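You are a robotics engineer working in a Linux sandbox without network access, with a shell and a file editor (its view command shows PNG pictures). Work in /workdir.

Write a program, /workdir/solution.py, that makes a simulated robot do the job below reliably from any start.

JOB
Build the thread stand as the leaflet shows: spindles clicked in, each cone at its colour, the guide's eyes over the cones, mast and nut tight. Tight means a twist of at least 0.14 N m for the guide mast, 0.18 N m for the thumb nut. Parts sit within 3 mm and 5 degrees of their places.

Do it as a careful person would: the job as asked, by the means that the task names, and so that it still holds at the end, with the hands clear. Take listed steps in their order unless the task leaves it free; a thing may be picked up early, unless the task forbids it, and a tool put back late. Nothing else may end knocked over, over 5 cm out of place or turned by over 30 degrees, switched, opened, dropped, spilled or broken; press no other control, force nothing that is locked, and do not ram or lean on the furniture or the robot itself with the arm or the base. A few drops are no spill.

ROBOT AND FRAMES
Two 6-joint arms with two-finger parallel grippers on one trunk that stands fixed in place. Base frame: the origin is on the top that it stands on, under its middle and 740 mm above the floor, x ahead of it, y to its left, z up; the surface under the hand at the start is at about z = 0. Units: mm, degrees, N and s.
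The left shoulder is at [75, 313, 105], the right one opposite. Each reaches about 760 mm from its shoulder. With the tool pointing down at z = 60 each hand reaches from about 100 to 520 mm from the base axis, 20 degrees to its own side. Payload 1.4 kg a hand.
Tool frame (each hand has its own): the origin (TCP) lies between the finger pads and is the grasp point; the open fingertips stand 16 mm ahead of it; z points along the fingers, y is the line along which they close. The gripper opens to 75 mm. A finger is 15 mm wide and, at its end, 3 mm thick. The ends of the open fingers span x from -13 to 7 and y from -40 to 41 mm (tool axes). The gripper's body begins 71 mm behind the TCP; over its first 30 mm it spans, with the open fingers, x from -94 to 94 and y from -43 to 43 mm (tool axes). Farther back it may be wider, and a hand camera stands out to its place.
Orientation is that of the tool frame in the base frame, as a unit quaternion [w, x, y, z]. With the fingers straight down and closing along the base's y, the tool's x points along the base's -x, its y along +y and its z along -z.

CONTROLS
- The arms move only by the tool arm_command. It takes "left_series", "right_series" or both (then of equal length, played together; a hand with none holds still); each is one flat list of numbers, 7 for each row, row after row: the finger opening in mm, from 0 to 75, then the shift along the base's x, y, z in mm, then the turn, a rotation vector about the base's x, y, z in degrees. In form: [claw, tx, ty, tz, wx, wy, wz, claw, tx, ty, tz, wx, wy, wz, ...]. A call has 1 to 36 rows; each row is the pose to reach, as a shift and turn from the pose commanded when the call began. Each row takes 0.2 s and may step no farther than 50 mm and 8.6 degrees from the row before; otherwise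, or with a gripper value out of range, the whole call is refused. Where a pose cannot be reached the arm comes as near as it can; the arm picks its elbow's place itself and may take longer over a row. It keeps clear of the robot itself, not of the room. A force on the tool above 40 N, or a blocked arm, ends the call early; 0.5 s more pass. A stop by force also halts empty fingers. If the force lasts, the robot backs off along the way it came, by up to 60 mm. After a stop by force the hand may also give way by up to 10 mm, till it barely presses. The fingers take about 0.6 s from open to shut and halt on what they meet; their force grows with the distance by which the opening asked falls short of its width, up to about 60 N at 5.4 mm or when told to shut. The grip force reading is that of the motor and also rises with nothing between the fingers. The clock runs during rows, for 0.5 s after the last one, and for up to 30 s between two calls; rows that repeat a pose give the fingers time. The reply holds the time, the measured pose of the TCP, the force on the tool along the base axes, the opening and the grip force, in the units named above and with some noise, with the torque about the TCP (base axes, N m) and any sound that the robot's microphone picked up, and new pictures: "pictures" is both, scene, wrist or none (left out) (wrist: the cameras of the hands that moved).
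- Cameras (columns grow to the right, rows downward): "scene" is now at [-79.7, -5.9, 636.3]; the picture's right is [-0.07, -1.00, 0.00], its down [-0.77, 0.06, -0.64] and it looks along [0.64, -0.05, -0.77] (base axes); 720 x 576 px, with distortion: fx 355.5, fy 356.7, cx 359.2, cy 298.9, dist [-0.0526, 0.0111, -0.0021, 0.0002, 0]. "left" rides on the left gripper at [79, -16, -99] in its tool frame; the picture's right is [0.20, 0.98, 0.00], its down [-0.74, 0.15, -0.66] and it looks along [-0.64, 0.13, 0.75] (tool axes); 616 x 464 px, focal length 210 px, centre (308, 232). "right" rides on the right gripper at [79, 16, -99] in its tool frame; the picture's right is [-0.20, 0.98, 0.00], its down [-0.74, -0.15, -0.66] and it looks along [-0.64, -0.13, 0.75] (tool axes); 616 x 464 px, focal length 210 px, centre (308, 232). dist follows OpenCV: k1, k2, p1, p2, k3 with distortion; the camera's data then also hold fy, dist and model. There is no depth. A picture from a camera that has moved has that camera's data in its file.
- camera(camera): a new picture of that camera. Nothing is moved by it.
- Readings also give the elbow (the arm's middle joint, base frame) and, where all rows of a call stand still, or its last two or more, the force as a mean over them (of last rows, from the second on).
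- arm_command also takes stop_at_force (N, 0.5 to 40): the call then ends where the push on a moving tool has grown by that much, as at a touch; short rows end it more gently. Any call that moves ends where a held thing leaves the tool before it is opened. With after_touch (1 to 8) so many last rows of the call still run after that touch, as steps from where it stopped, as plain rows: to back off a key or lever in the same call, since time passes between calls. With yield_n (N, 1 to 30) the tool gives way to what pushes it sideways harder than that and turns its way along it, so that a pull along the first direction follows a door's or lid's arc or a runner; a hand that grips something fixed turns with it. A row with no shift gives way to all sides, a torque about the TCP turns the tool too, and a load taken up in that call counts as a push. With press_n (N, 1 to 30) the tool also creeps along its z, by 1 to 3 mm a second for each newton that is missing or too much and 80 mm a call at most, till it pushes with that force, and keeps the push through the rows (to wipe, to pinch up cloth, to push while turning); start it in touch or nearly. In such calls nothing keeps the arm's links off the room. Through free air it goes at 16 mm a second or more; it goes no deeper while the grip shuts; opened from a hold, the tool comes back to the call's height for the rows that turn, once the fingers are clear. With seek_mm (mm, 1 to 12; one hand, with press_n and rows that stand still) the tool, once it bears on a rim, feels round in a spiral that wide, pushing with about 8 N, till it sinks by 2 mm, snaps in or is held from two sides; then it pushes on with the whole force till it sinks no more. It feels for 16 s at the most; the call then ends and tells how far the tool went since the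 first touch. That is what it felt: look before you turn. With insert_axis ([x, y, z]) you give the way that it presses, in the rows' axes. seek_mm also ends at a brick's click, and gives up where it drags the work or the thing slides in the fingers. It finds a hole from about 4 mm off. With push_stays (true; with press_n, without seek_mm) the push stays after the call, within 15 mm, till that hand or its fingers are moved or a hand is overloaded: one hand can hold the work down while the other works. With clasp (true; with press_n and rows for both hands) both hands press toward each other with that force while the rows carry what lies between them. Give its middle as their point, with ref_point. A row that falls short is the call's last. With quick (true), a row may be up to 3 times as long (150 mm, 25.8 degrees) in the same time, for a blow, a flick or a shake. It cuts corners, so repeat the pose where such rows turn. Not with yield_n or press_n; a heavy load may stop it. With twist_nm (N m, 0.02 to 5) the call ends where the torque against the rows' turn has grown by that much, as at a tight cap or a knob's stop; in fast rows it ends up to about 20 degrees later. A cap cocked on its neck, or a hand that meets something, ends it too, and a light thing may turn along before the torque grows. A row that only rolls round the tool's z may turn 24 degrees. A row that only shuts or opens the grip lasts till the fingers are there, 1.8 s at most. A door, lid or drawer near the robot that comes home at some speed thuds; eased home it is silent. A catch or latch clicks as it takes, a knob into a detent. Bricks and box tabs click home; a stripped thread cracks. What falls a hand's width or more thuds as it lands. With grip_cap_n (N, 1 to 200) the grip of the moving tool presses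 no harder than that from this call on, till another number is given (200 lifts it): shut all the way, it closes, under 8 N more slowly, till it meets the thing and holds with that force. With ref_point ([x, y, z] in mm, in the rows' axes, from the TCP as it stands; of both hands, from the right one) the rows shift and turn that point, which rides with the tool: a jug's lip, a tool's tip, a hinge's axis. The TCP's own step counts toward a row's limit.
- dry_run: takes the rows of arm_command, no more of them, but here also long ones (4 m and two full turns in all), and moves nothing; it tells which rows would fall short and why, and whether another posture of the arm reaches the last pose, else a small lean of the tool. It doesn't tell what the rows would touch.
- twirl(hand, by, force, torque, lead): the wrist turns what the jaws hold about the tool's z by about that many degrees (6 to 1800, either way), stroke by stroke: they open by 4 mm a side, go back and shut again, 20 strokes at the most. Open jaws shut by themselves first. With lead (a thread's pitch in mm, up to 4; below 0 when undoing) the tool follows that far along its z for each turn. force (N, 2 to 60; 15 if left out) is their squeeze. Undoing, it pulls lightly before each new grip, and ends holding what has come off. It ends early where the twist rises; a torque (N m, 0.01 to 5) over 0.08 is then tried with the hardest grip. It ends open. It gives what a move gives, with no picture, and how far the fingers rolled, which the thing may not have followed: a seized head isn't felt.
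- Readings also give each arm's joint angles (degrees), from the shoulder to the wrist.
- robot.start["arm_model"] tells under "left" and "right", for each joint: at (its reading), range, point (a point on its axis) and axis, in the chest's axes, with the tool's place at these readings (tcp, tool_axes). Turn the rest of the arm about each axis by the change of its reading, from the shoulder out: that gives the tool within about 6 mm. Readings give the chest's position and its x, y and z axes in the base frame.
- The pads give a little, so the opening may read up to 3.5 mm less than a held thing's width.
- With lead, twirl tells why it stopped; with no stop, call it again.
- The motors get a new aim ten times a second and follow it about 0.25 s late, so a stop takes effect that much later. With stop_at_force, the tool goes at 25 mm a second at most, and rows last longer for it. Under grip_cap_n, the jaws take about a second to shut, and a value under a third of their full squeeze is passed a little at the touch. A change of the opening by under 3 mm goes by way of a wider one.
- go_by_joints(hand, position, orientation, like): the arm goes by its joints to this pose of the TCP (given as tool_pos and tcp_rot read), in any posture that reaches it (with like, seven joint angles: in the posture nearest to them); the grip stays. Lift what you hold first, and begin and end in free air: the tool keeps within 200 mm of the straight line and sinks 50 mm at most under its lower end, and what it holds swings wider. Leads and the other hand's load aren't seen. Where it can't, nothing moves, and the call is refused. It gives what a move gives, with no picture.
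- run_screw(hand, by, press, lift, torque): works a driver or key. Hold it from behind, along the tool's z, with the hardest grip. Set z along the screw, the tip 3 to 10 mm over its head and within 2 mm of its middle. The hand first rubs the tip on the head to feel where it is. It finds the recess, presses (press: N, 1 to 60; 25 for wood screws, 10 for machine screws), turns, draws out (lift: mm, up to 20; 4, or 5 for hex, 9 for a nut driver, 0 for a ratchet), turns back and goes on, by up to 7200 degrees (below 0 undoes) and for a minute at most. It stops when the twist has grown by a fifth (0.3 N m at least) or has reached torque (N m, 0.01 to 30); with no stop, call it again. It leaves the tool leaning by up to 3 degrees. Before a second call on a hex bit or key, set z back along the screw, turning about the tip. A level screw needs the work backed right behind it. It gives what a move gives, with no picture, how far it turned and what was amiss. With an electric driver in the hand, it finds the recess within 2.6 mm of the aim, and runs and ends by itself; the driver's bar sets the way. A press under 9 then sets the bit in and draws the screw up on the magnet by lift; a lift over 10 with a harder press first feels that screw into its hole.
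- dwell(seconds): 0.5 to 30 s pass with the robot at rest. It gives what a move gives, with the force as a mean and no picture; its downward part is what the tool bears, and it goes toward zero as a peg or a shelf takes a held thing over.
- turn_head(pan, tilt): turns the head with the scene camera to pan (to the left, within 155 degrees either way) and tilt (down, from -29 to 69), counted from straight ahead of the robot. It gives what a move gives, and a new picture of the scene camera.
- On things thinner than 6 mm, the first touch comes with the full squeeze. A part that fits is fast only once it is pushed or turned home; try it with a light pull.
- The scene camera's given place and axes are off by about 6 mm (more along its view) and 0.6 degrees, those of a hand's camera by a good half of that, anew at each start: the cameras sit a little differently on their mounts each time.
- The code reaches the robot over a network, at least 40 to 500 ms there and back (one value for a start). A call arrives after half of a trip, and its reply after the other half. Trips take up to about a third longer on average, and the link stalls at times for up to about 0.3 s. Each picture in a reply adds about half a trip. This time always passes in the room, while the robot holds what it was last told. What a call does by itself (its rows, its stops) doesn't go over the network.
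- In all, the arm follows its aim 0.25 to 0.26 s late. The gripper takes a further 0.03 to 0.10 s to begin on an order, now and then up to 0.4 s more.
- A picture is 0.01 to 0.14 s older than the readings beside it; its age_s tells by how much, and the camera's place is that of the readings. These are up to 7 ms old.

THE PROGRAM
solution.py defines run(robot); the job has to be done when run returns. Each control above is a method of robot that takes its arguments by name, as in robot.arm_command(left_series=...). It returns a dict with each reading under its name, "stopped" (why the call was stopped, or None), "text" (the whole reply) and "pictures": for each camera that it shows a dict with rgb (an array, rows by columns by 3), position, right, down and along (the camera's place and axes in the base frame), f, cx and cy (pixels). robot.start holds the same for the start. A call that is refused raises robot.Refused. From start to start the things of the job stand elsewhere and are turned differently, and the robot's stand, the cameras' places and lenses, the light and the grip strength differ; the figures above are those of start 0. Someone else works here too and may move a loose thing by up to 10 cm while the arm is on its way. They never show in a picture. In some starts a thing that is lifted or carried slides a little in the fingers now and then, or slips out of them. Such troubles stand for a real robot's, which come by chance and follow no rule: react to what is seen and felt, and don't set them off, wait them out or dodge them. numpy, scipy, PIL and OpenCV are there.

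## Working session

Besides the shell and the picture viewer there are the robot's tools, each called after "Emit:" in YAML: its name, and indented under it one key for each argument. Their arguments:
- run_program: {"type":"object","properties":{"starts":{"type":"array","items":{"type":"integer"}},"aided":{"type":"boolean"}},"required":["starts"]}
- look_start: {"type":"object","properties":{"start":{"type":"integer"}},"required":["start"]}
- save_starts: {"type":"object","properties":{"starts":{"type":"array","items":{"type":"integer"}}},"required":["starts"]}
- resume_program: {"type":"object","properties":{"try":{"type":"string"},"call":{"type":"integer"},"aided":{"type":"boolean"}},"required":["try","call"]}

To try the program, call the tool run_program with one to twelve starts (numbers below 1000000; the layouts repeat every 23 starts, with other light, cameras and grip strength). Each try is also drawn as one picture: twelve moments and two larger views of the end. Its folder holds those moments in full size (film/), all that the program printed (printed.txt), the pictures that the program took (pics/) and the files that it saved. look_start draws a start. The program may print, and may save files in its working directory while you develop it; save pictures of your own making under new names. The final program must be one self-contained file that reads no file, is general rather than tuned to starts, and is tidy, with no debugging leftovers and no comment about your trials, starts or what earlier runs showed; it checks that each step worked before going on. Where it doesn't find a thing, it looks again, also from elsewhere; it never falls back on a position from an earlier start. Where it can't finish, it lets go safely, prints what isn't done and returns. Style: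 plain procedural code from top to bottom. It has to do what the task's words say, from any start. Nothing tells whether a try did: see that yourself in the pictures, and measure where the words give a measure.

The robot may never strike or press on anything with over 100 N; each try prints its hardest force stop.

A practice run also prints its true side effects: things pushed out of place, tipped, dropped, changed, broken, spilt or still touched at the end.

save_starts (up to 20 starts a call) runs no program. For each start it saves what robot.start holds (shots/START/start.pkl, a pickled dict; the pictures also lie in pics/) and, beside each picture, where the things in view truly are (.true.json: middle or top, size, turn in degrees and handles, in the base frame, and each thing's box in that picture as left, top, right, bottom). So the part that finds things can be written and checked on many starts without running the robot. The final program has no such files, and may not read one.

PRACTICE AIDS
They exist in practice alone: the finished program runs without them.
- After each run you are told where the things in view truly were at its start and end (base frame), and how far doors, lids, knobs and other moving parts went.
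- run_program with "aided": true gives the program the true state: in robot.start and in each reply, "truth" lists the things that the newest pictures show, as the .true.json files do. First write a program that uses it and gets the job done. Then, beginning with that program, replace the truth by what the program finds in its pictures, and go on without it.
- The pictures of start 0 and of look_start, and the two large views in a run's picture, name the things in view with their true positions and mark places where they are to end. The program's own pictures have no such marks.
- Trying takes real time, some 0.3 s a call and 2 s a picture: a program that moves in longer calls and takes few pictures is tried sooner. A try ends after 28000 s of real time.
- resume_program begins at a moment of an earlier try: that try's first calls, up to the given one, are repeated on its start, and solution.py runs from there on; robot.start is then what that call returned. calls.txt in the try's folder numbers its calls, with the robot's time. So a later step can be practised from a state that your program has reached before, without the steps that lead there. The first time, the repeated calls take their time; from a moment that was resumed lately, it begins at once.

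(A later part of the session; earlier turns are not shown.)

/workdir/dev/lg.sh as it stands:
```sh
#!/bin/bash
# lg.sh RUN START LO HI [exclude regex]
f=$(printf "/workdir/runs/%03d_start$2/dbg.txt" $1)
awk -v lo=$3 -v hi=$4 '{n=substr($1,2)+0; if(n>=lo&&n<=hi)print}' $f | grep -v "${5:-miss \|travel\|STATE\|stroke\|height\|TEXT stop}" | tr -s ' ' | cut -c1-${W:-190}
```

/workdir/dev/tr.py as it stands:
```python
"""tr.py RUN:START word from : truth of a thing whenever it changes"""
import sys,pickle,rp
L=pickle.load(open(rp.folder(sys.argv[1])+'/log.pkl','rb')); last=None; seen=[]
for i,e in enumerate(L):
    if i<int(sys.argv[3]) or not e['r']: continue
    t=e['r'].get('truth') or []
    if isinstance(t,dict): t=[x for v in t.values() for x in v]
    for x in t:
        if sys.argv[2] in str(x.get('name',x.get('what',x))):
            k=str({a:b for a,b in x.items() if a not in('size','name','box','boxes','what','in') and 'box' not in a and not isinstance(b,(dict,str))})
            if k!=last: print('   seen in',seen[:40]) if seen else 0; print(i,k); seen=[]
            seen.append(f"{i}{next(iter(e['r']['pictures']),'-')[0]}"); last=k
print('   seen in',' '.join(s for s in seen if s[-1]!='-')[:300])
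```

```bash
cd /workdir; cat src/p4*.py; cd dev; W=220 ./lg.sh 24 198 520 580 | head -80
```

```text
# ------------------------------------------------------------------ finding things on the table

BOXES = {}
TABLE_ENDS = {}
LEAFLET_HALF = 210
TABLE_GRID = np.mgrid[30:690:3, -750:1000:3, 0:1].reshape(3, -1).T.astype(float)
KEY_SPOTS = {"pad": ("dark", [10]), "adapter": ("dark", [17]), "guide": ("dark", [8]), "nut": ("brass", [18]),
             "mast": ("grey", [165]), "spindle": ("grey", [30, 85]), "rack": ("grey", [89]),
             **{colour: (colour, [40]) for colour in COLOURS}}
LEAST_SCORE = {"pad": 0.5, "adapter": 0.48, "guide": 0.45, "nut": 0.52, "mast": 0.48, "spindle": 0.45, "rack": 0.4,
               **{colour: 0.4 for colour in COLOURS}}
EMPTY_SPOTS = []
SOUGHT_IN_VAIN = []


def find_plate(view):
    """Finds the square of four colour dots, and so the plate and which colour belongs where."""
    dots = []
    for colour in COLOURS:
        _, _, stats, centres = cv2.connectedComponentsWithStats(np.uint8(view["tints"][TINTS.index(colour)] > 0.5))
        places = points_at_height(view, centres, PLATE_TOP)
        dots.append(places[(stats[:, 4] > 12) & (stats[:, 4] < 220) & on_table(places)])
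    best = None
    for choice in np.ndindex(*map(len, dots)):
        places = np.array([dot[index] for dot, index in zip(dots, choice)])
        spokes = (places - places.mean(0)) @ [1, 1j, 0]
        axes = rot_z(np.angle(-np.sum(spokes ** 4)) / 4)
        misses = norm((places - places.mean(0)) @ axes - DOTS[:, None], axis=2)
        if best is None or misses.min(1).max() < best[0]:
            best = misses.min(1).max(), (places.mean(0), axes), [COLOURS[index] for index in misses.argmin(1)]
    if best is None or best[0] > 9:
        return False
    set_part("plate", "plate", best[1], pose_spread(12, 0.7, 0.05, 2))
    PARTS["plate"]["colours"] = best[2]
    return bool(measure(view, "plate"))


def find_table(view):
    """Notes where the wood ends on either side. Nothing is sought or set down beyond that, and a wall is close to the left end."""
    for hand, side in SIDE.items():
        grid = np.mgrid[400:720:20, 360:1100:5, 0:1].T[0] * [1, side, 1]
        wood = lookup(view["tints"], TINTS.index("grey"), pixels_of(view, grid)) < 0.4
        TABLE_ENDS[hand] = grid[np.cumsum(wood.mean(1) - 0.6).argmax(), 0, 1]
    BOXES["side wall"] = (np.array([0, TABLE_ENDS["left"] + 140, 400]), np.eye(3)), np.array([1500, 100, 500])


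def find_leaflet(view):
    """Notes the leaflet's foot line behind the plate, so that the hands keep off it."""
    centre = part_pose("plate")[0]
    grid = np.mgrid[125:500:4, -330:331:10, 0:1].T[0] + [*centre[:2], 0]
    paper = lookup(view["tints"], TINTS.index("grey"), pixels_of(view, grid))
    runs = np.lib.stride_tricks.sliding_window_view(paper, 8, axis=1).min(2) > 0.4
    feet = grid[np.arange(len(grid)), runs.argmax(1)][runs.any(1)] - [0, centre[1], 0]
    inner = feet[abs(feet[:, 1]) < 150]
    if len(inner) > 15:
        slope = np.median((inner[8:, 0] - inner[:-8, 0]) / (inner[8:, 1] - inner[:-8, 1]))
        ahead = np.median(inner[:, 0] - slope * inner[:, 1])
        along, middles = feet[abs(feet[:, 0] - ahead - slope * feet[:, 1]) < 12, 1], np.arange(-120, 121, 5)
        counts = (abs(along - middles[:, None]) <= LEAFLET_HALF).sum(1)
        middles = middles[counts >= counts.max() - 1]
        axes = rot_z(-np.arctan(slope)) @ rot_y(12 * DEG)
        BOXES["leaflet"] = (([ahead, centre[1], 0] + axes @ [20, middles.mean(), 150], axes),
                            np.array([22, LEAFLET_HALF + np.ptp(middles) / 2, 160]))


def looks_alike(kind, other):
    """Whether a part of another kind could be taken for one of this kind."""
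    tints = [KEY_SPOTS[kind][0], "light" if other == "plate" else KEY_SPOTS[other][0]]
    return tints[0] in ("grey", tints[1]) or sorted(tints) == ["brass", "yellow"]


def sight_limits(view, kind, *without):
    """For each pixel, the level distance from the camera up to which a part of this kind can be made out.

    The known parts cut it short; it is nil on those that look alike, on the colour dots and on the robot.
    """
    (eye, axes), spokes, rows = camera_pose(view), ring(1, 0.4), standing_frusta(*without)
    ends = rows[:, :3] + np.outer([0, 1], rows[:, 6])[..., None] * rows[:, 3:6]
    layers = sorted(zip(norm((ends - eye)[..., :2], axis=2).min(0), rows), key=lambda layer: -layer[0])
    unlike = [name for name, part in PARTS.items() if not looks_alike(kind, part["kind"])]
    dots = [np.r_[chain(part_pose("plate"), (dot, np.eye(3)))[0], UP, 1, 11, 11] for dot in DOTS]
    limits = np.full(view["hidden"].shape, 1e4, np.float32)
    for distance, row in layers + [(0.0, row) for row in [*standing_frusta(*without, *unlike), *dots]]:
        rim = spokes[:, :2] @ np.linalg.svd(row[None, 3:6])[2][1:]
        local = (row[:3] + np.vstack([rim * row[7], rim * row[8] + row[3:6] * row[6]]) - eye) @ axes
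        if local[:, 2].min() > 20:
            hull = cv2.convexHull(project(view, local).round().astype(np.int32))
            cv2.fillConvexPoly(limits, hull, distance)
            cv2.polylines(limits, [hull], True, distance, 3)
    return limits * (cv2.dilate(np.uint8(view["hidden"]), np.ones((9, 9), np.uint8)) == 0)


def scores_at(view, kind, places, axes, limits):
    """How well the part's outline matches at each of many places; hidden stretches count a little against it.

    A few samples of the outline sort out the hopeless places first.
    """
    scores, distances = np.zeros(len(places)), norm((places - camera_pose(view)[0])[:, :2], axis=1)
    cells = pixels_of(view, places) // (0.35 * view["lens"][0, 0]) @ [1000, 1]
    for cell in np.unique(cells):
        group = np.nonzero(cells == cell)[0]
        middle = places[group].mean(0)
        whole = whole_outline(view, kind, (middle, axes), 3)
        for step in (len(whole[0]) // 14 + 1, 1):
            points, normals, tints = (column[::step] for column in whole)
            pixels = pixels_of(view, points + (places[group] - middle)[:, None])
            shown = lookup(limits[None], 0, pixels) > distances[group, None]
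            scores[group] = (match(view, pixels, normals, tints) * shown).sum(1) / (0.75 * shown.sum(1) + 0.25 * len(points) + 1)
            group = group[scores[group] > 0.25]
    return scores


def over_plate(places, margin=0.0):
    return abs((places - part_pose("plate")[0]) @ part_pose("plate")[1])[..., :2].max(-1) < PLATE_HALF + margin


def within_table(places, margin):
    return (places[..., 1] > TABLE_ENDS["right"] + margin) & (places[..., 1] < TABLE_ENDS["left"] - margin)


def vacant_spots(view, name, without):
    """The spots in a camera's range at which a part may lie: on the table or, once it was lost, on the plate."""
    spots = TABLE_GRID[(view["camera"] == "scene") | (norm((TABLE_GRID - camera_pose(view)[0])[:, :2], axis=1) < 420)]
    free = within_table(spots, 20) & (~over_plate(spots, 8) | (over_plate(spots, -8) & (name in LOST)))
    if "leaflet" in BOXES:
        (middle, axes), half = BOXES["leaflet"]
        local = (spots - middle) @ axes
        free &= (local[:, 0] < -half[0] - 18) | (abs(local[:, 1]) > half[1] + local[:, 0])
    for row in standing_frusta("plate", *without):
        if row[2] < 12 and row[5] > 0.9:
            free &= (spots[:, 0] - row[0]) ** 2 + (spots[:, 1] - row[1]) ** 2 > (row[7] + 5) ** 2
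    return spots[free] + PLATE_TOP * over_plate(spots[free])[:, None] * UP


def candidates(view, name, spots, limits):
    """For each way in which a part may rest, the few poses at which its outline matches a picture best.

    Only such poses are scored in which the part's first and last key spot show the right colour.
    """
    kind, chosen = PART_KINDS[name], []
    tint, heights = KEY_SPOTS[kind]
    keys = np.outer(heights, UP) + ([RACK_HOLES[spindle] for spindle in racked()] if kind == "rack" else 0)
    slack = np.ones((9, 9) if kind in COLOURS else (5, 5), np.uint8)
    shade = cv2.dilate(view["tints"][TINTS.index(tint)] * (limits > 0), slack)[None] > 0.3
    for lean_deg in RESTING_LEANS_DEG[kind][:None if name in LOST else 1]:
        place, axes = standing_on(kind, np.zeros(3), rot_y(lean_deg * DEG))
        place -= (place + axes @ keys[0]) * [1, 1, 0]
        hits, found = spots[lookup(shade, 0, pixels_of(view, spots + place + axes @ keys[0]))], []
        span, step = {"rack": (360 if name in PARTS else 180, 3), "guide": (90, 3)}.get(kind, (360, 300 / MIDDLE[kind][2] if lean_deg % 180 else 360))
        for spin in map(rot_z, np.arange(0, span, step) * DEG):
            places = hits + spin @ place
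            places = places[lookup(shade, 0, pixels_of(view, places + spin @ axes @ keys[-1]))]
            scores = scores_at(view, kind, places, spin @ axes, limits)
            found += [(scores[k], (places[k], spin @ axes)) for k in np.nonzero(scores > 0.6 * LEAST_SCORE[kind])[0]]
        best = []
        for _, pose in sorted(found, key=lambda entry: -entry[0])[:2000]:
            if len(best) < (20 if kind == "spindle" else 5) and all(norm(pose[0] - other[0]) > 20 or norm(pose[1] - other[1]) > 1.5 for other in best):
                best.append(pose)
        chosen += best
    if kind == "spindle" and "rack" in PARTS:
        chosen += [chain(part_pose("rack"), (hole - PIN * UP, np.eye(3))) for hole in RACK_HOLES.values()]
    return chosen


def shrunk(view, factor):
    """A view with pixels so many times as large."""
    tones = cv2.GaussianBlur(view["tones"], (0, 0), 0.45 * factor - 0.44)[::factor, ::factor].copy()
    return dict(view, lens=view["lens"] / [[factor], [factor], [1]], hidden=view["hidden"][::factor, ::factor],
                tints=tint_maps(*cv2.split(tones)), edges=edge_maps(tones))


def best_nearby(kind, pose, views, others, step):
    """The score over all views and the pose that is best of many up to about a step away from this one."""
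    size = norm(SKIN[kind][:, :3] - MIDDLE[kind], axis=1).mean()
    changes = step * np.sqrt(np.linspace(0, 1, 400))[:, None] * SAMPLES[:400] / np.repeat([1, size], 3)
    scores = np.zeros(len(changes))
    for view in views:
        points, normals, tints, share = outline(view, kind, pose, others, 3)
        if len(points):
            pixels, rates = pixel_rates(view, points, middle_of(kind, pose))
            pixels = pixels + np.tensordot(changes, rates, 1)
            shown = ~lookup(view["hidden"][None], 0, pixels)
            scores += (match(view, pixels, normals, tints) * shown).mean(1) * share / (0.75 * share + 0.25)
    return scores.max() / len(views), tipped(kind, pose, changes[scores.argmax()])


def free_poses(kind, seeds, views, world):
    """The few poses around some seeds that suit several pictures best, for a part that may lean on or lie across anything."""
    jolts = SAMPLES[:30] * pose_spread(8, 8, 20, 20) + np.r_[10 * UP, 0, 0, 0]
    poses = seeds + [tipped(kind, pose, jolt) for pose, jolt in zip(itertools.cycle(seeds), jolts)]
    for factor, steps in ((4, (10, 7, 5, 4, 3)), (2, (4, 3, 2, 1.5)), (1, (3, 1.5, 1, 0.7, 0.5))):
        coarse, found = [shrunk(view, factor) for view in views], []
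        for pose in poses + [end_for_end(kind, pose) for pose in poses[:2]]:
            for step in steps:
                score, pose = best_nearby(kind, pose, coarse, world[0], step)
            afloat = abs(gaps_to(placed(pose, SKIN[kind]), world).min())
            found.append((score - 0.01 * max(afloat - 3, 0), pose))
        poses = [pose for _, pose in sorted(found, key=lambda entry: -entry[0])[:max(len(found) // 3, 6)]]
    return poses + [end_for_end(kind, poses[0])]


def one_sidedness(view, pose):
    """How unlike the two sides of a supposed spindle look, from 0 to 1; if they differ, it is rather the edge of something."""
    axis = pose[0] + np.outer(np.arange(10, 100, 8), pose[1][:, 2])
    across = np.cross(pose[1][:, 2], pose[0] - camera_pose(view)[0])
    sides = pixels_of(view, axis + np.outer([-14, 14], across / norm(across))[:, None])
    return np.ptp(lookup(view["tints"], TINTS.index("grey"), sides).mean(1))


def missing():
    """The loose parts that were never found, were lost, or were not where they should be at the last look."""
    return [name for name in PART_KINDS if name not in racked() and (name != "rack" or racked())
            and (name not in PARTS or (PARTS[name]["misses"] and not PARTS[name]["holder"]))]


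def locate(name, views, radius=np.inf):
    """Looks through some pictures for a part, around where it is expected, and takes the pose that suits them best.

    After each search in vain, a poorer match will do.
    """
    kind, without, best = PART_KINDS[name], missing() + racked() * (name == "rack"), (-np.inf, None)
    least = LEAST_SCORE[kind] - 0.06 * min(SOUGHT_IN_VAIN.count(name), 3) / np.sqrt(len(views))
    if name in ("mast", "rack") and name not in LOST:
        sights = [sight_limits(view, kind, *without, *(set(PARTS) - {"mast", *RACK_HOLES})) for view in views]
    else:
        sights = [sight_limits(view, kind, *without) for view in views]
    expected = spot_of(name) if name in PARTS else LOST.get(name, spot_of("plate"))
    others = standing_frusta(*without)
    notes = []  # dbg
    spots = vacant_spots(views[0], name, without)
    spots = spots[norm(spots - expected, axis=1) < radius + MIDDLE[kind][2]]
    poses = [pose for view, limits in zip(views, sights) for pose in candidates(view, name, spots, limits)]
    if len(views) > 1:
        poses += free_poses(kind, [part_pose(name)] + poses, views, surroundings(*without))
    for pose in poses:
        middle, scores, snugs = middle_of(kind, pose), [], []
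        modes = about(middle - pose[0], pose_spread(3, 0.3, 0.3, 3 + 10 * (kind in ("nut", "adapter"))))
        for view, limits in zip(views, sights):
            fit = best_fit(view, kind, pose, others, modes @ modes.T) or dict(pose=pose, snug=0.0)
            pose = fit["pose"]
            scores.append(scores_at(view, kind, pose[0][None], pose[1], limits)[0]
                          - (0.2 * one_sidedness(view, pose) if kind == "spindle" else 0))
            snugs.append(fit["snug"])
        score = np.mean(scores)
        if len(views) == 1:
            score -= 0.1 * sum(norm((middle - spot)[:2]) < 30 for spot in EMPTY_SPOTS)
        merit = score + 0.5 * np.mean(snugs) - norm(middle - expected) / 4000
        notes.append((round(float(merit), 2), round(float(score), 2), *middle.round().astype(int).tolist(), round(lean(pose) / DEG), round(np.arctan2(*pose[1][1::-1, 2]) / DEG)))  # dbg
        if score > least and merit > best[0]:
            best = merit, pose
    dbg("find", name, views[0]["camera"], best[1] is not None, *[n for k, n in enumerate(sorted(notes)[::-1]) if all(norm(np.subtract(n[2:], m[2:]) * [1, 1, 1, 0.3, 0.3 * (10 < n[5] < 170)]) > 9 for m in sorted(notes)[::-1][:k])][:3])
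    if best[1] is not None:
        note_found(name, best[1], views)


def resting(kind, pose):
    """The pose in which a part would come to rest on the table or the plate."""
    tip = min(np.array(RESTING_LEANS_DEG[kind]) * DEG - lean(pose), key=abs)
    hinge, spot = np.cross(UP, pose[1][:, 2]), middle_of(kind, pose) * [1, 1, 0]
    return standing_on(kind, spot + PLATE_TOP * over_plate(spot) * UP, turn(tip * hinge / (norm(hinge) + 1e-9)) @ pose[1])


def note_found(name, pose, views):
    """Takes in a part that has turned up. One that was lost stays unsure until it has been seen from two sides."""
    kind = PART_KINDS[name]
    if kind == "pad" and lean(pose) > 90 * DEG:
        pose = end_for_end(kind, pose)
    rest = resting(kind, pose)
    if kind == "spindle" and lean(pose) < 45 * DEG:
        set_part(name, kind, pose, pose_spread(2, 0.2, 2, 0), pivot=PIN)
    elif len(views) > 1 and abs(placed(pose, SKIN[kind]) - placed(rest, SKIN[kind])).max() > 6:
        set_part(name, kind, pose, pose_spread(3, 2, 3, 3), pivot=MIDDLE[kind][2])
    else:
        set_part(name, kind, rest, pose_spread(10, 0.1, 0.1, 4), pivot=MIDDLE[kind][2])
    for spindle in racked() if kind == "rack" else ():
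        set_part(spindle, "spindle", (RACK_HOLES[spindle] - PIN * UP, np.eye(3)), pose_spread(0.3, 0.2, 0.2, 0), "rack", PIN)
    for view in views:
        measure(view, name, 0.35)
    PARTS[name].update(misses=0, unsure=name in LOST and len(views) < 2)


def find_missing(view, names):
    for name in names:
        if name in missing():
            locate(name, [view])


[521] gap 28.10 [-0.29 -0.02 -0.32]
[523] SWING nut [np.float64(1.27), np.float64(1.47), np.float64(1.32), np.float64(1.38), np.float64(1.45)]
[523] look right nut:Y(0.85/0.68/0.5/0.5)
[523] held 28.10 0 [ -4.62 -1.35 0.29 -0.34 -16.12 -0.52]
[526] look right nut:Y(0.76/0.67/0.5/0.1)
[526] held 28.10 0 [-0.04 0.01 0.05 0. -0.11 0. ]
[534] look right nut:Y(0.78/0.62/1.0/1.3)
[534] PLAN nut left 3.35 55.00 [ 300.19 -158.7 15.1 ] [ 0. 0. 181.]
[540] look left nut:N(0.36/0.42/1.0/1.1) plate:Y red:Y pad 2:Y
[540] find nut left True (1.03, 0.64, 287, -156, 13, 62, -179) (0.78, 0.51, 285, -154, 13, 62, -58) (0.77, 0.51, 287, -158, 13, 62, 75)
[540] TROUBLE the nut is not where it was
[543] glance []
[547] look scene plate:Y guide:Y nut:Y pad 0:Y blue:Y pad 2:Y pad 3:Y red:Y adapter 1:Y green:Y pad 1:Y adapter 3:Y yellow:Y adapter 2:Y mast:Y rack:Y
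[548] glance []
[551] look right plate:Y nut:Y red:Y guide:Y blue:Y pad 2:Y green:Y mast:Y
[553] TROUBLE there is no clear way for the left arm
[554] glance []
[555] look scene plate:Y guide:Y nut:Y pad 0:Y blue:Y pad 2:Y pad 3:Y red:Y adapter 1:Y green:Y pad 1:Y adapter 3:Y yellow:Y adapter 2:Y mast:Y rack:Y
[556] glance []
[559] look right plate:Y nut:Y red:Y guide:Y blue:Y green:Y mast:Y
[561] TROUBLE there is no clear way for the left arm
[562] glance []
[563] look scene plate:Y guide:Y nut:Y pad 0:Y blue:Y pad 2:Y pad 3:Y red:Y adapter 1:Y green:Y pad 1:Y adapter 3:Y yellow:Y adapter 2:Y mast:Y rack:Y
[564] glance []
[567] look right plate:Y nut:Y red:Y guide:Y blue:Y green:Y mast:Y
[569] TROUBLE there is no clear way for the left arm
[570] glance []
[571] look scene plate:Y guide:Y nut:Y pad 0:Y blue:Y pad 2:Y pad 3:Y red:Y adapter 1:Y green:Y pad 1:Y adapter 3:Y yellow:Y adapter 2:Y mast:Y rack:Y
[572] glance []
[575] look right plate:Y nut:Y red:Y guide:Y blue:Y green:Y mast:Y
[577] TROUBLE there is no clear way for the left arm
[578] glance []
[579] look scene plate:Y guide:Y nut:Y pad 0:Y blue:Y pad 2:Y pad 3:Y red:Y adapter 1:Y green:Y pad 1:Y adapter 3:Y yellow:Y adapter 2:Y mast:Y rack:Y
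[580] glance []
```

```bash
cd /workdir/dev; grep -n "TROUBLE\|PLAN\|DROP\|gap\|held\|find" ../runs/024_start189/dbg.txt | cut -c1-230 | tail -50 | head -45; echo; grep -n "TROUBLE\|PLAN\|DROP\|gap\|find" ../runs/024_start203/dbg.txt | cut -c1-230 | tail -45
```

```text
335:[384]   held 53.80 0 [-0.   -0.02 -0.02  0.04  0.05 -0.01]
346:[392]   held 53.80 0 [-0.01  0.    0.01 -0.   -0.   -0.01]
355:[397] PLAN adapter 3 left 2.99 40.00 [298.11 578.78   0.  ] [56. 56. 10.]
362:[405] gap 33.80 [ 0.01 -0.64  0.14]
364:[407]   held 33.80 0 [-0.09 -0.15  1.16  0.1   2.65  0.07]
367:[410]   held 33.80 0 [-0.1  -0.03  0.24 -0.19  0.37 -0.35]
369:[412]   held 33.80 0 [-0.09  0.02  0.16 -0.02  0.06 -0.04]
376:[416]   held 33.80 0 [-0.  0.  0. -0. -0. -0.]
385:[421] PLAN red left 1.37 60.00 [ 449.61 -245.29    0.01] [56. 56. 10.]
390:[427] gap 43.20 [ 0.92 -1.31  1.58]
392:[429]   held 43.20 0 [ 1.58  0.1  -1.24 -1.67  1.38 -1.07]
395:[430] DROPPING red 8 18 [432.71  76.53 173.57]
396:[431] TROUBLE practice drop of red
401:[440] find red scene True (1.09, 0.69, 561, -45, 24, 95, 2) (0.54, 0.29, 546, -45, 24, 95, -166) (0.45, 0.23, 534, -48, 52, 0, 111)
411:[459] find red right True (0.95, 0.57, 564, -44, 21, 97, 3) (0.49, 0.29, 564, -45, 21, 84, -165) (0.37, 0.2, 573, -43, 24, 94, 167)
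412:[459] PLAN red right 19.97 130.00 [511.09 -47.76  27.71] [123.83  14.67  27.69]
420:[468] gap 42.00 [-0.41  0.16 -1.11]
422:[470]   held 42.00 0 [ 0.9  -0.82 -0.06 -0.39 -0.17 -0.38]
425:[473]   held 42.00 0 [-0.    0.01 -0.04 -0.06  0.04  0.06]
429:[480] PLAN red left 3.75 70.00 [120.5   19.68  27.72] [56. 56. 10.]
439:[493] gap 43.60 [-0.02  0.36 -1.08]
441:[495]   held 43.60 0 [-1.64 -0.18  0.87 -0.32  1.01 -0.35]
444:[498]   held 43.60 0 [-0.07  0.01  0.24 -0.06  0.08 -0.04]
446:[500]   held 43.60 0 [-0.02  0.    0.07 -0.01  0.03 -0.02]
451:[502]   held 43.60 0 [0. 0. 0. 0. 0. 0.]
454:[504]   held 43.60 0 [-0.   -0.    0.01  0.   -0.01 -0.  ]
469:[514] PLAN guide left 0.93 40.00 [ 243.67 -165.46    0.24] [  0.   0. 165.]
477:[523] gap 29.60 [-0.1  -0.41  0.81]
479:[525]   held 29.60 0 [ 0.87  0.02 -0.86 -0.24 -0.03 -0.26]
481:[526] DROPPING guide 16 22 [356.4   47.27 222.66]
482:[527] TROUBLE practice drop of guide
505:[555] find guide scene True (1.05, 0.6, 363, 108, 25, 180, 57) (0.79, 0.44, 372, 111, 25, 0, -133) (0.5, 0.3, 378, 90, 25, 180, 67)
514:[569] find guide left True (0.84, 0.48, 364, 108, 25, 180, 41) (0.52, 0.3, 363, 108, 25, 0, 105) (0.28, 0.14, 381, 132, 25, 0, 162)
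515:[569] PLAN guide right 34.94 160.00 [363.37 108.9   33.  ] [ 390. -200.   16.]
525:[580] gap 32.80 [-1.81 -2.11 -3.4 ]
527:[582]   held 32.80 0 [ 0.48  0.86 -8.86  4.71 -8.84  1.16]
528:[582] TROUBLE the guide is held so that it can't be set in place
530:[583] TROUBLE there is no place to set the guide down
532:[584] TROUBLE the guide is held so that it can't be set in place
534:[585] TROUBLE there is no place to set the guide down
536:[586] TROUBLE the guide is held so that it can't be set in place
538:[587] TROUBLE there is no place to set the guide down
540:[588] TROUBLE the guide is held so that it can't be set in place
542:[589] TROUBLE there is no place to set the guide down
544:[590] TROUBLE the guide is held so that it can't be set in place

118:[144] gap 10.70 [-0.03 -0.13 -0.43]
125:[147] DROPPING spindle 3 19 25 [360.67 139.31  32.09]
126:[148] TROUBLE practice drop of spindle 3
140:[166] find spindle 3 scene True (0.93, 0.53, 406, 144, 23, 90, -17) (0.87, 0.51, 425, 147, 6, 90, 163) (0.7, 0.28, 427, 202, 6, 90, -90)
149:[180] find spindle 3 left True (0.92, 0.55, 407, 144, 23, 90, -19) (0.91, 0.53, 419, 140, 23, 90, -19) (0.88, 0.51, 407, 144, 23, 90, 162)
150:[180] PLAN spindle 3 left 14.15 100.00 [357.66 160.25  23.06] [97. 40.  6.]
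161:[194] gap 10.40 [-0.77  0.64 -0.99]
170:[206] PLAN spindle 3 right 6.29 70.00 [96.53 39.54  6.  ] [ 56. -56. -11.]
178:[218] gap 10.70 [-0.12 -0.02 -1.16]
214:[246] PLAN pad 2 left 2.77 20.00 [283.59 466.25  -0.02] [ 56. -56.   0.]
221:[256] gap 52.20 [-0.13 -0.28 -0.5 ]
243:[271] PLAN adapter 1 left 2.69 20.00 [274.01 383.69  -0.01] [ 56. -56.  10.]
250:[279] gap 34.00 [-0.06  0.16  0.45]
273:[295] PLAN blue right 0.54 50.00 [ 317.85 -224.63   -0.01] [ 56. -56.  10.]
280:[304] gap 42.20 [-0.99  0.23 -0.39]
284:[307] DROPPING blue 14 20 [364.67 138.38 126.15]
285:[308] TROUBLE practice drop of blue
303:[330] PLAN guide left 0.74 30.00 [232.27 -20.37   0.19] [  0.   0. 165.]
309:[338] gap 30.00 [-0.17 -0.48  0.7 ]
313:[341] DROPPING guide 15 22 [306.34 197.55 223.04]
314:[342] TROUBLE practice drop of guide
337:[369] find guide scene True (1.02, 0.67, 318, 48, 8, 180, 154) (0.83, 0.52, 324, 48, 8, 0, -36)
346:[384] find guide left True (1.0, 0.64, 318, 48, 10, 174, 111) (0.58, 0.31, 318, 47, 10, 6, -63)
347:[384] PLAN guide left 25.84 -135.00 [319.4   46.3   16.99] [242.48 540.    60.05]
359:[401] gap 30.70 [-2.92  4.77 -2.2 ]
362:[403] TROUBLE the guide is held so that it can't be set in place
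381:[435] find guide right True (1.06, 0.69, 195, -48, 9, 180, -77) (0.65, 0.38, 195, -48, 8, 0, 101)
382:[435] PLAN guide left 24.12 -135.00 [194.65 -48.46  16.02] [242.48 540.    60.05]
393:[448] gap 30.70 [-0.59  1.63 -2.44]
402:[463] find guide left False
403:[463] TROUBLE the guide is not where it was
408:[469] find guide scene True (1.15, 0.69, 201, 486, 8, 180, -151) (0.78, 0.46, 207, 495, 8, 0, -55) (0.27, 0.25, 666, -309, 8, 0, 179)
416:[479] find guide left True (1.09, 0.69, 201, 486, 8, 180, -168) (0.73, 0.4, 201, 486, 8, 0, 151)
417:[479] PLAN guide left 24.62 -135.00 [201.77 485.92  15.97] [122.48 540.    60.05]
428:[492] gap 30.70 [-2.67 -1.39 -2.71]
437:[506] PLAN guide left 1.61 30.00 [122.23 532.17   0.  ] [  0.   0. 165.]
443:[513] gap 30.70 [ 0.68 -0.21  0.5 ]
558:[600] TROUBLE the guide does not go on
566:[613] find guide scene False
569:[617] find guide scene True (1.33, 0.84, 195, -51, 8, 180, 4) (0.98, 0.63, 198, -51, 8, 0, 167)
578:[632] find guide left True (1.05, 0.68, 194, -49, 8, 180, 126) (0.59, 0.32, 194, -49, 8, 0, 176)
579:[632] PLAN guide left 24.06 -135.00 [194.3  -49.68  16.01] [242.48 540.    60.05]
591:[649] gap 30.70 [-0.79  1.67 -2.59]
600:[664] find guide left False
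601:[664] TROUBLE the guide is not where it was
```

```bash
cd /workdir/dev; tail -150 ../runs/024_start190/dbg.txt | cut -c1-200 | grep -v "miss\|travel" | head -110
```

```text
[557]   lowered [ 3.09 -4.09 -2.82] [0.8 0.6 0.8]
[559]   look left spindle 0:Y(0.94/0.73/0.7/0.2) plate:Y(0.87/0.48/0.6/0.4)
[559]   held 10.40 0 [-0.02 -0.    0.01  0.   -0.01 -0.  ]
[559]   aim [ 1.54 -0.42] [0. 0.]
[567]   lowered [ 5.3  -2.83 -3.4 ] [-0.2  0.4 -0.3]
[568]   lowered [ 5.28 -2.7  -3.83] [-0.8 -0.2  0.8]
[569]   lowered [ 6.11 -6.07 -3.62] [ 0.  -1.3  0.9]
[571]   look left spindle 0:Y(0.93/0.76/0.7/0.4) plate:Y(0.90/0.46/0.5/0.9)
[571]   held 10.40 0 [ 0.01 -0.    0.01  0.   -0.    0.  ]
[571]   aim [-1.55  0.41] [0. 0.]
[575]   lowered [ 2.55  1.96 -3.65] [-0.6 -1.5 -0.8]
[576]   lowered [ 4.68 -1.3  -3.33] [-1.3  0.9  4.2]
[577]   lowered [ 6.64 -2.25 -3.52] [0.2 1.  3.2]
[579]   look left spindle 0:Y(0.94/0.73/0.7/0.2) plate:Y(0.88/0.49/0.6/0.4)
[579]   held 10.40 0 [-0.01 -0.    0.    0.   -0.01  0.  ]
[579]   aim [1.05 0.87] [0. 0.]
[584]   lowered [ 4.84  4.01 -4.03] [-0.8  0.2 -0.2]
[585]   lowered [ 5.96  0.93 -4.  ] [0.5 0.1 0.1]
[586]   lowered [ 7.27 -0.69 -3.82] [1.7 1.4 1.9]
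[588]   look left spindle 0:Y(0.96/0.74/0.7/0.5) plate:Y(0.87/0.48/0.6/0.4)
[588]   held 10.40 0 [-0.02 -0.    0.    0.   -0.01 -0.  ]
[588]   aim [ 0.5  -1.27] [0. 0.]
[596]   lowered [ 3.45 -2.27 -3.28] [-0.3  0.4  1.3]
[597]   lowered [ 3.88 -2.67 -3.71] [0.7 2.  2.4]
[598]   lowered [ 6.   -5.35 -3.64] [ 0.7 -0.4  2.6]
[600]   look left spindle 0:Y(0.96/0.76/0.7/0.2) plate:Y(0.88/0.47/0.5/0.9)
[600]   held 10.40 0 [-0.01 -0.   -0.02  0.   -0.01 -0.  ]
[600]   aim [ 2.9  -0.76] [0. 0.]
[608]   lowered [ 1.72 -1.23 -3.21] [ 0.1 -0.8  0.5]
[609]   lowered [ 3.16 -3.8  -2.94] [-1.2  0.6  2.5]
[611]   look left spindle 0:Y(0.95/0.75/0.7/0.5) plate:Y(0.87/0.49/0.6/0.6)
[611]   held 10.40 0 [-0.01 -0.    0.02  0.   -0.01  0.  ]
[611]   aim [-1.28 -0.89] [0. 0.]
[615]   lowered [ 4.17 -0.59 -3.58] [0.6 1.8 2.2]
[616]   lowered [ 4.29 -0.09 -4.14] [-1.2 -0.2  2.1]
[617]   lowered [ 6.33 -3.07 -3.79] [0.4 0.  0.6]
[619]   look left spindle 0:Y(0.92/0.74/0.7/0.2) plate:Y(0.89/0.48/0.6/0.7)
[619]   held 10.40 0 [-0.   -0.    0.01  0.   -0.01  0.  ]
[619]   aim [-0.66  1.42] [0. 0.]
[626]   lowered [ 2.19 -0.63 -3.69] [-0.7  0.7 -0.1]
[627]   lowered [ 3.16 -4.12 -3.37] [0.3 0.  1.6]
[628]   lowered [ 4.   -4.66 -3.57] [ 1.  -0.2  3.1]
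[630]   look left spindle 0:Y(0.95/0.76/0.7/0.4) plate:Y(0.88/0.48/0.6/0.9)
[630]   held 10.40 0 [-0.01 -0.   -0.02  0.   -0.01 -0.  ]
[630]   aim [2.39 0.38] [0. 0.]
[635]   lowered [ 2.56 -1.41 -1.93] [-1.1 -0.5  0.7]
[637]   look left spindle 0:Y(0.95/0.75/0.7/0.5) plate:Y(0.86/0.49/0.5/0.4)
[637]   held 10.40 0 [ 0.    0.   -0.01  0.    0.    0.  ]
[637]   aim [ 1.85 -1.56] [0. 0.]
[642]   lowered [ 3.89 -0.12 -3.42] [-0.3  0.4  0.4]
[643]   lowered [ 5.44 -0.42 -3.87] [-0.6  0.5  2.3]
[644]   lowered [ 6.69 -2.4  -3.64] [-0.4 -1.3  0.9]
[646]   look left spindle 0:Y(0.73/0.67/0.7/0.6) plate:Y(0.84/0.48/0.6/0.4)
[646]   held 10.40 0 [ 0.   -0.    0.04  0.   -0.    0.  ]
[646]   aim [-2.9   0.75] [0. 0.]
[650]   lowered [ 1.53 -3.47 -3.16] [-1.4  0.3  0.3]
[651]   lowered [ 2.98 -6.25 -3.33] [-1.8 -0.4  1.1]
[652]   lowered [ 4.17 -6.14 -3.38] [-0.8 -0.2  3.9]
[654]   look left spindle 0:Y(0.75/0.67/0.7/0.6) plate:Y(0.88/0.48/0.6/0.5)
[654]   held 10.40 0 [-0. -0.  0.  0. -0.  0.]
[654]   aim [0.58 2.12] [0. 0.]
[658]   lowered [ 2.07 -2.72 -3.22] [-0.1 -0.4  1.2]
[659]   lowered [ 4.45 -4.08 -3.18] [0.  0.9 1.6]
[660]   lowered [ 5.54 -3.87 -3.35] [-0.3  2.3  3.7]
[662]   look left spindle 0:Y(0.95/0.76/0.7/0.5) plate:Y(0.87/0.50/0.5/0.4)
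[662]   held 10.40 0 [-0.    0.   -0.01 -0.    0.   -0.  ]
[662]   aim [-0.57 -2.13] [0. 0.]
[667]   lowered [ 2.43 -3.26 -3.2 ] [-1.1  0.   0.4]
[668]   lowered [ 2.7  -3.51 -3.45] [0.7 0.4 1.6]
[669]   lowered [ 4.04 -4.89 -3.41] [0.1 1.  2.6]
[671]   look left spindle 0:Y(0.94/0.76/0.7/0.3) plate:Y(0.85/0.46/0.5/0.9)
[671]   held 10.40 0 [-0.01 -0.   -0.    0.   -0.01 -0.  ]
[671]   aim [ 4.05 -1.1 ] [0. 0.]
[678]   lowered [ 1.29 -3.85 -2.7 ] [ 0.4  0.1 -0.3]
[679] TROUBLE the spindle does not go on
[679] STATE spindle [-56. -56. -11.]
[679] GAVE UP spindle too many calls
[680]   look scene plate:Y pad 3:Y guide:Y nut:Y blue:Y red:Y green:Y pad 1:Y adapter 0:Y pad 0:Y yellow:Y adapter 1:Y adapter 3:Y mast:Y spindle 3:Y rack:Y
[680] STATE end
```

```bash
cd /workdir/dev; grep -n "TROUBLE\|PLAN\|DROP\|gap\|find\|SLIDE" ../runs/024_start190/dbg.txt | cut -c1-230 | tail -40; export OMP_NUM_THREADS=1; python3 tr.py 24:190 spindle 330 | awk 'NR%6==1' | cut -c1-260 | head -30
```

```text
7:[6] find pad 0 scene True (1.25, 0.8, 411, 246, 5, 0, 40) (1.19, 0.76, 291, 375, 5, 0, 53) (1.13, 0.73, 159, 402, 5, 0, 70)
8:[6] find pad 1 scene True (1.19, 0.76, 291, 375, 5, 0, 52) (1.13, 0.73, 159, 402, 5, 0, 76) (1.06, 0.66, 36, 126, 5, 0, -105)
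9:[6] find pad 2 scene True (1.13, 0.73, 159, 402, 5, 0, 67) (1.06, 0.66, 36, 126, 5, 0, -104) (0.51, 0.33, 492, 498, 5, 0, -127)
10:[6] find pad 3 scene True (1.06, 0.66, 36, 126, 5, 0, -104) (0.51, 0.33, 492, 498, 5, 0, -132) (0.46, 0.31, 228, 465, 5, 0, -19)
11:[6] find adapter 0 scene True (1.26, 0.87, 270, 513, 17, 0, 20) (1.26, 0.84, 231, 453, 17, 0, 56) (1.19, 0.84, 261, 645, 17, 0, 18)
12:[6] find adapter 1 scene True (1.26, 0.87, 270, 513, 17, 0, 20) (1.19, 0.84, 261, 645, 17, 0, 18) (0.92, 0.66, 483, 489, 17, 0, 127)
13:[6] find adapter 2 scene True (1.19, 0.84, 261, 645, 17, 0, 18) (0.92, 0.66, 483, 489, 17, 0, 129) (0.56, 0.4, 468, 474, 17, 0, -29)
14:[6] find adapter 3 scene True (0.92, 0.66, 483, 489, 17, 0, 128) (0.5, 0.34, 468, 474, 17, 0, 112)
15:[6] find nut scene True (0.98, 0.67, 213, -201, 12, 0, 89)
16:[6] find mast scene True (1.08, 0.73, 141, -219, 96, 0, 48) (0.41, 0.35, 408, -549, 96, 0, -90) (0.39, 0.34, 450, -546, 96, 0, 78)
17:[6] find rack scene True (0.86, 0.55, 388, 413, 19, 0, -99) (0.49, 0.32, 504, 11, 19, 0, 33) (0.43, 0.35, 657, 885, 19, 0, -28)
36:[31] PLAN mast left 0.07 50.00 [ 143.92 -217.99    0.  ] [0. 0. 0.]
47:[46] gap 26.60 [ 0.16 -0.74  1.43]
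180:[216] PLAN spindle 3 left 1.43 20.00 [404.8  478.05   9.05] [ 56. -56. -11.]
187:[225] gap 10.80 [-0.7  -0.9  -0.42]
189:[227]   SLIDE spindle 3 5.00 1.72 1.50
196:[228] DROPPING spindle 3 15 23 [308.22  91.54  43.4 ]
197:[229] TROUBLE practice drop of spindle 3
211:[248] find spindle 3 scene True (0.98, 0.56, 364, -21, 6, 90, -127) (0.95, 0.56, 365, -21, 6, 90, 52) (0.76, 0.37, 375, 128, 6, 90, 88)
220:[262] find spindle 3 right True (0.91, 0.59, 365, -22, 9, 87, -128) (0.9, 0.55, 366, -22, 6, 95, 50) (0.86, 0.53, 353, -36, 6, 90, 52)
221:[262] PLAN spindle 3 left 25.16 90.00 [392.32  27.13   5.99] [ 323. -100.    6.]
232:[275] gap 10.40 [-1.    0.01 -1.82]
243:[289] PLAN spindle 3 right 8.82 70.00 [ 322.13 -102.72    6.  ] [ 56. -56. -11.]
253:[303] gap 10.40 [ 0.29 -0.23 -0.9 ]
277:[322] PLAN spindle 0 left 1.45 50.00 [383.97 347.64   8.97] [-56. -56. -11.]
288:[336] gap 10.80 [-0.41 -0.98 -0.48]
299:[341] DROPPING spindle 0 5 25 [370.94 284.82 237.71]
300:[342] TROUBLE practice drop of spindle 0
303:[348] find pad 1 scene True (1.28, 0.81, 294, 381, 5, 0, 70)
306:[351] find spindle 0 scene True (1.1, 0.66, 337, 373, 6, 90, 37) (1.0, 0.61, 335, 371, 6, 90, -143) (1.0, 0.6, 354, 387, 6, 90, 37)
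314:[361] find spindle 0 left True (0.87, 0.48, 332, 369, 18, 103, -144) (0.81, 0.45, 332, 369, 18, 77, 35) (0.65, 0.33, 313, 258, 6, 90, 180)
315:[361] PLAN spindle 0 left 17.68 -75.00 [375.51 400.34  28.72] [183. 540.   6.]
326:[374] gap 10.40 [-1.47 -1.72 -1.64]
334:[385] PLAN spindle 0 left 5.58 60.00 [184.41 540.19   6.02] [-56. -56. -11.]
345:[398] gap 10.40 [-0.43 -5.62 -2.29]
477:[504] TROUBLE the spindle does not go on
494:[531] find spindle 0 left True (1.01, 0.63, 134, 539, 6, 90, 180) (1.0, 0.63, 136, 540, 6, 90, -180) (0.94, 0.6, 133, 539, 7, 90, 0)
495:[531] PLAN spindle 0 left 10.00 75.00 [187.15 538.77   6.02] [-56. -56. -11.]
506:[544] gap 10.40 [-0.72 -5.4  -1.4 ]
665:[679] TROUBLE the spindle does not go on
330 {'centre': [310.0, 94.0, 59.0], 'yaw': 149.0, 'tilt': 0, 'foot_top_z': [6.0, 112.0]}
331 {'centre': [310.0, 94.0, 59.0], 'yaw': 149.0, 'tilt': 0, 'foot_top_z': [6.0, 112.0]}
332 {'centre': [310.0, 94.0, 59.0], 'yaw': 149.0, 'tilt': 0, 'foot_top_z': [6.0, 112.0]}
333 {'centre': [310.0, 94.0, 59.0], 'yaw': 149.0, 'tilt': 0, 'foot_top_z': [6.0, 112.0]}
334 {'centre': [310.0, 94.0, 59.0], 'yaw': 149.0, 'tilt': 0, 'foot_top_z': [6.0, 112.0]}
335 {'centre': [310.0, 94.0, 59.0], 'yaw': 149.0, 'tilt': 0, 'foot_top_z': [6.0, 112.0]}
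336 {'centre': [310.0, 94.0, 59.0], 'yaw': 149.0, 'tilt': 0, 'foot_top_z': [6.0, 112.0]}
337 {'centre': [310.0, 94.0, 59.0], 'yaw': 149.0, 'tilt': 0, 'foot_top_z': [6.0, 112.0]}
338 {'centre': [310.0, 94.0, 59.0], 'yaw': 149.0, 'tilt': 0, 'foot_top_z': [6.0, 112.0]}
339 {'centre': [310.0, 94.0, 59.0], 'yaw': 149.0, 'tilt': 0, 'foot_top_z': [6.0, 112.0]}
340 {'centre': [310.0, 94.0, 59.0], 'yaw': 149.0, 'tilt': 0, 'foot_top_z': [6.0, 112.0]}
341 {'centre': [310.0, 94.0, 59.0], 'yaw': 149.0, 'tilt': 0, 'foot_top_z': [6.0, 112.0]}
342 {'centre': [310.0, 94.0, 59.0], 'yaw': 149.0, 'tilt': 0, 'foot_top_z': [6.0, 112.0]}
343 {'centre': [310.0, 94.0, 59.0], 'yaw': 149.0, 'tilt': 0, 'foot_top_z': [6.0, 112.0]}
344 {'centre': [310.0, 94.0, 59.0], 'yaw': 149.0, 'tilt': 0, 'foot_top_z': [6.0, 112.0]}
345 {'centre': [310.0, 94.0, 59.0], 'yaw': 149.0, 'tilt': 0, 'foot_top_z': [6.0, 112.0]}
346 {'centre': [310.0, 94.0, 59.0], 'yaw': 149.0, 'tilt': 0, 'foot_top_z': [6.0, 112.0]}
347 {'centre': [310.0, 94.0, 59.0], 'yaw': 149.0, 'tilt': 0, 'foot_top_z': [6.0, 112.0]}
348 {'centre': [310.0, 94.0, 59.0], 'yaw': 149.0, 'tilt': 0, 'foot_top_z': [6.0, 112.0]}
348 {'centre': [328.0, 374.0, 17.0], 'yaw': -47.0, 'tilt': 103, 'foot_top_z': [-3.0, 36.0]}
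349 {'centre': [386.0, 396.0, 62.0], 'yaw': -99.0, 'tilt': 0, 'foot_top_z': [9.0, 115.0]}
350 {'centre': [388.0, 435.0, 62.0], 'yaw': -107.0, 'tilt': 8, 'foot_top_z': [9.0, 116.0]}
351 {'centre': [310.0, 94.0, 59.0], 'yaw': 149.0, 'tilt': 0, 'foot_top_z': [6.0, 112.0]}
352 {'centre': [310.0, 94.0, 59.0], 'yaw': 149.0, 'tilt': 0, 'foot_top_z': [6.0, 112.0]}
353 {'centre': [310.0, 94.0, 59.0], 'yaw': 149.0, 'tilt': 0, 'foot_top_z': [6.0, 112.0]}
354 {'centre': [310.0, 94.0, 59.0], 'yaw': 149.0, 'tilt': 0, 'foot_top_z': [6.0, 112.0]}
355 {'centre': [310.0, 94.0, 59.0], 'yaw': 149.0, 'tilt': 0, 'foot_top_z': [6.0, 112.0]}
356 {'centre': [310.0, 94.0, 59.0], 'yaw': 149.0, 'tilt': 0, 'foot_top_z': [6.0, 112.0]}
357 {'centre': [310.0, 94.0, 59.0], 'yaw': 149.0, 'tilt': 0, 'foot_top_z': [6.0, 112.0]}
358 {'centre': [310.0, 94.0, 59.0], 'yaw': 149.0, 'tilt': 0, 'foot_top_z': [6.0, 112.0]}Traceback (most recent call last):
  File "/workdir/dev/tr.py", line 11, in <module>
    if k!=last: print('   seen in',seen[:40]) if seen else 0; print(i,k); seen=[]
                                                              ~~~~~^^^^^
BrokenPipeError: [Errno 32] Broken pipe
```

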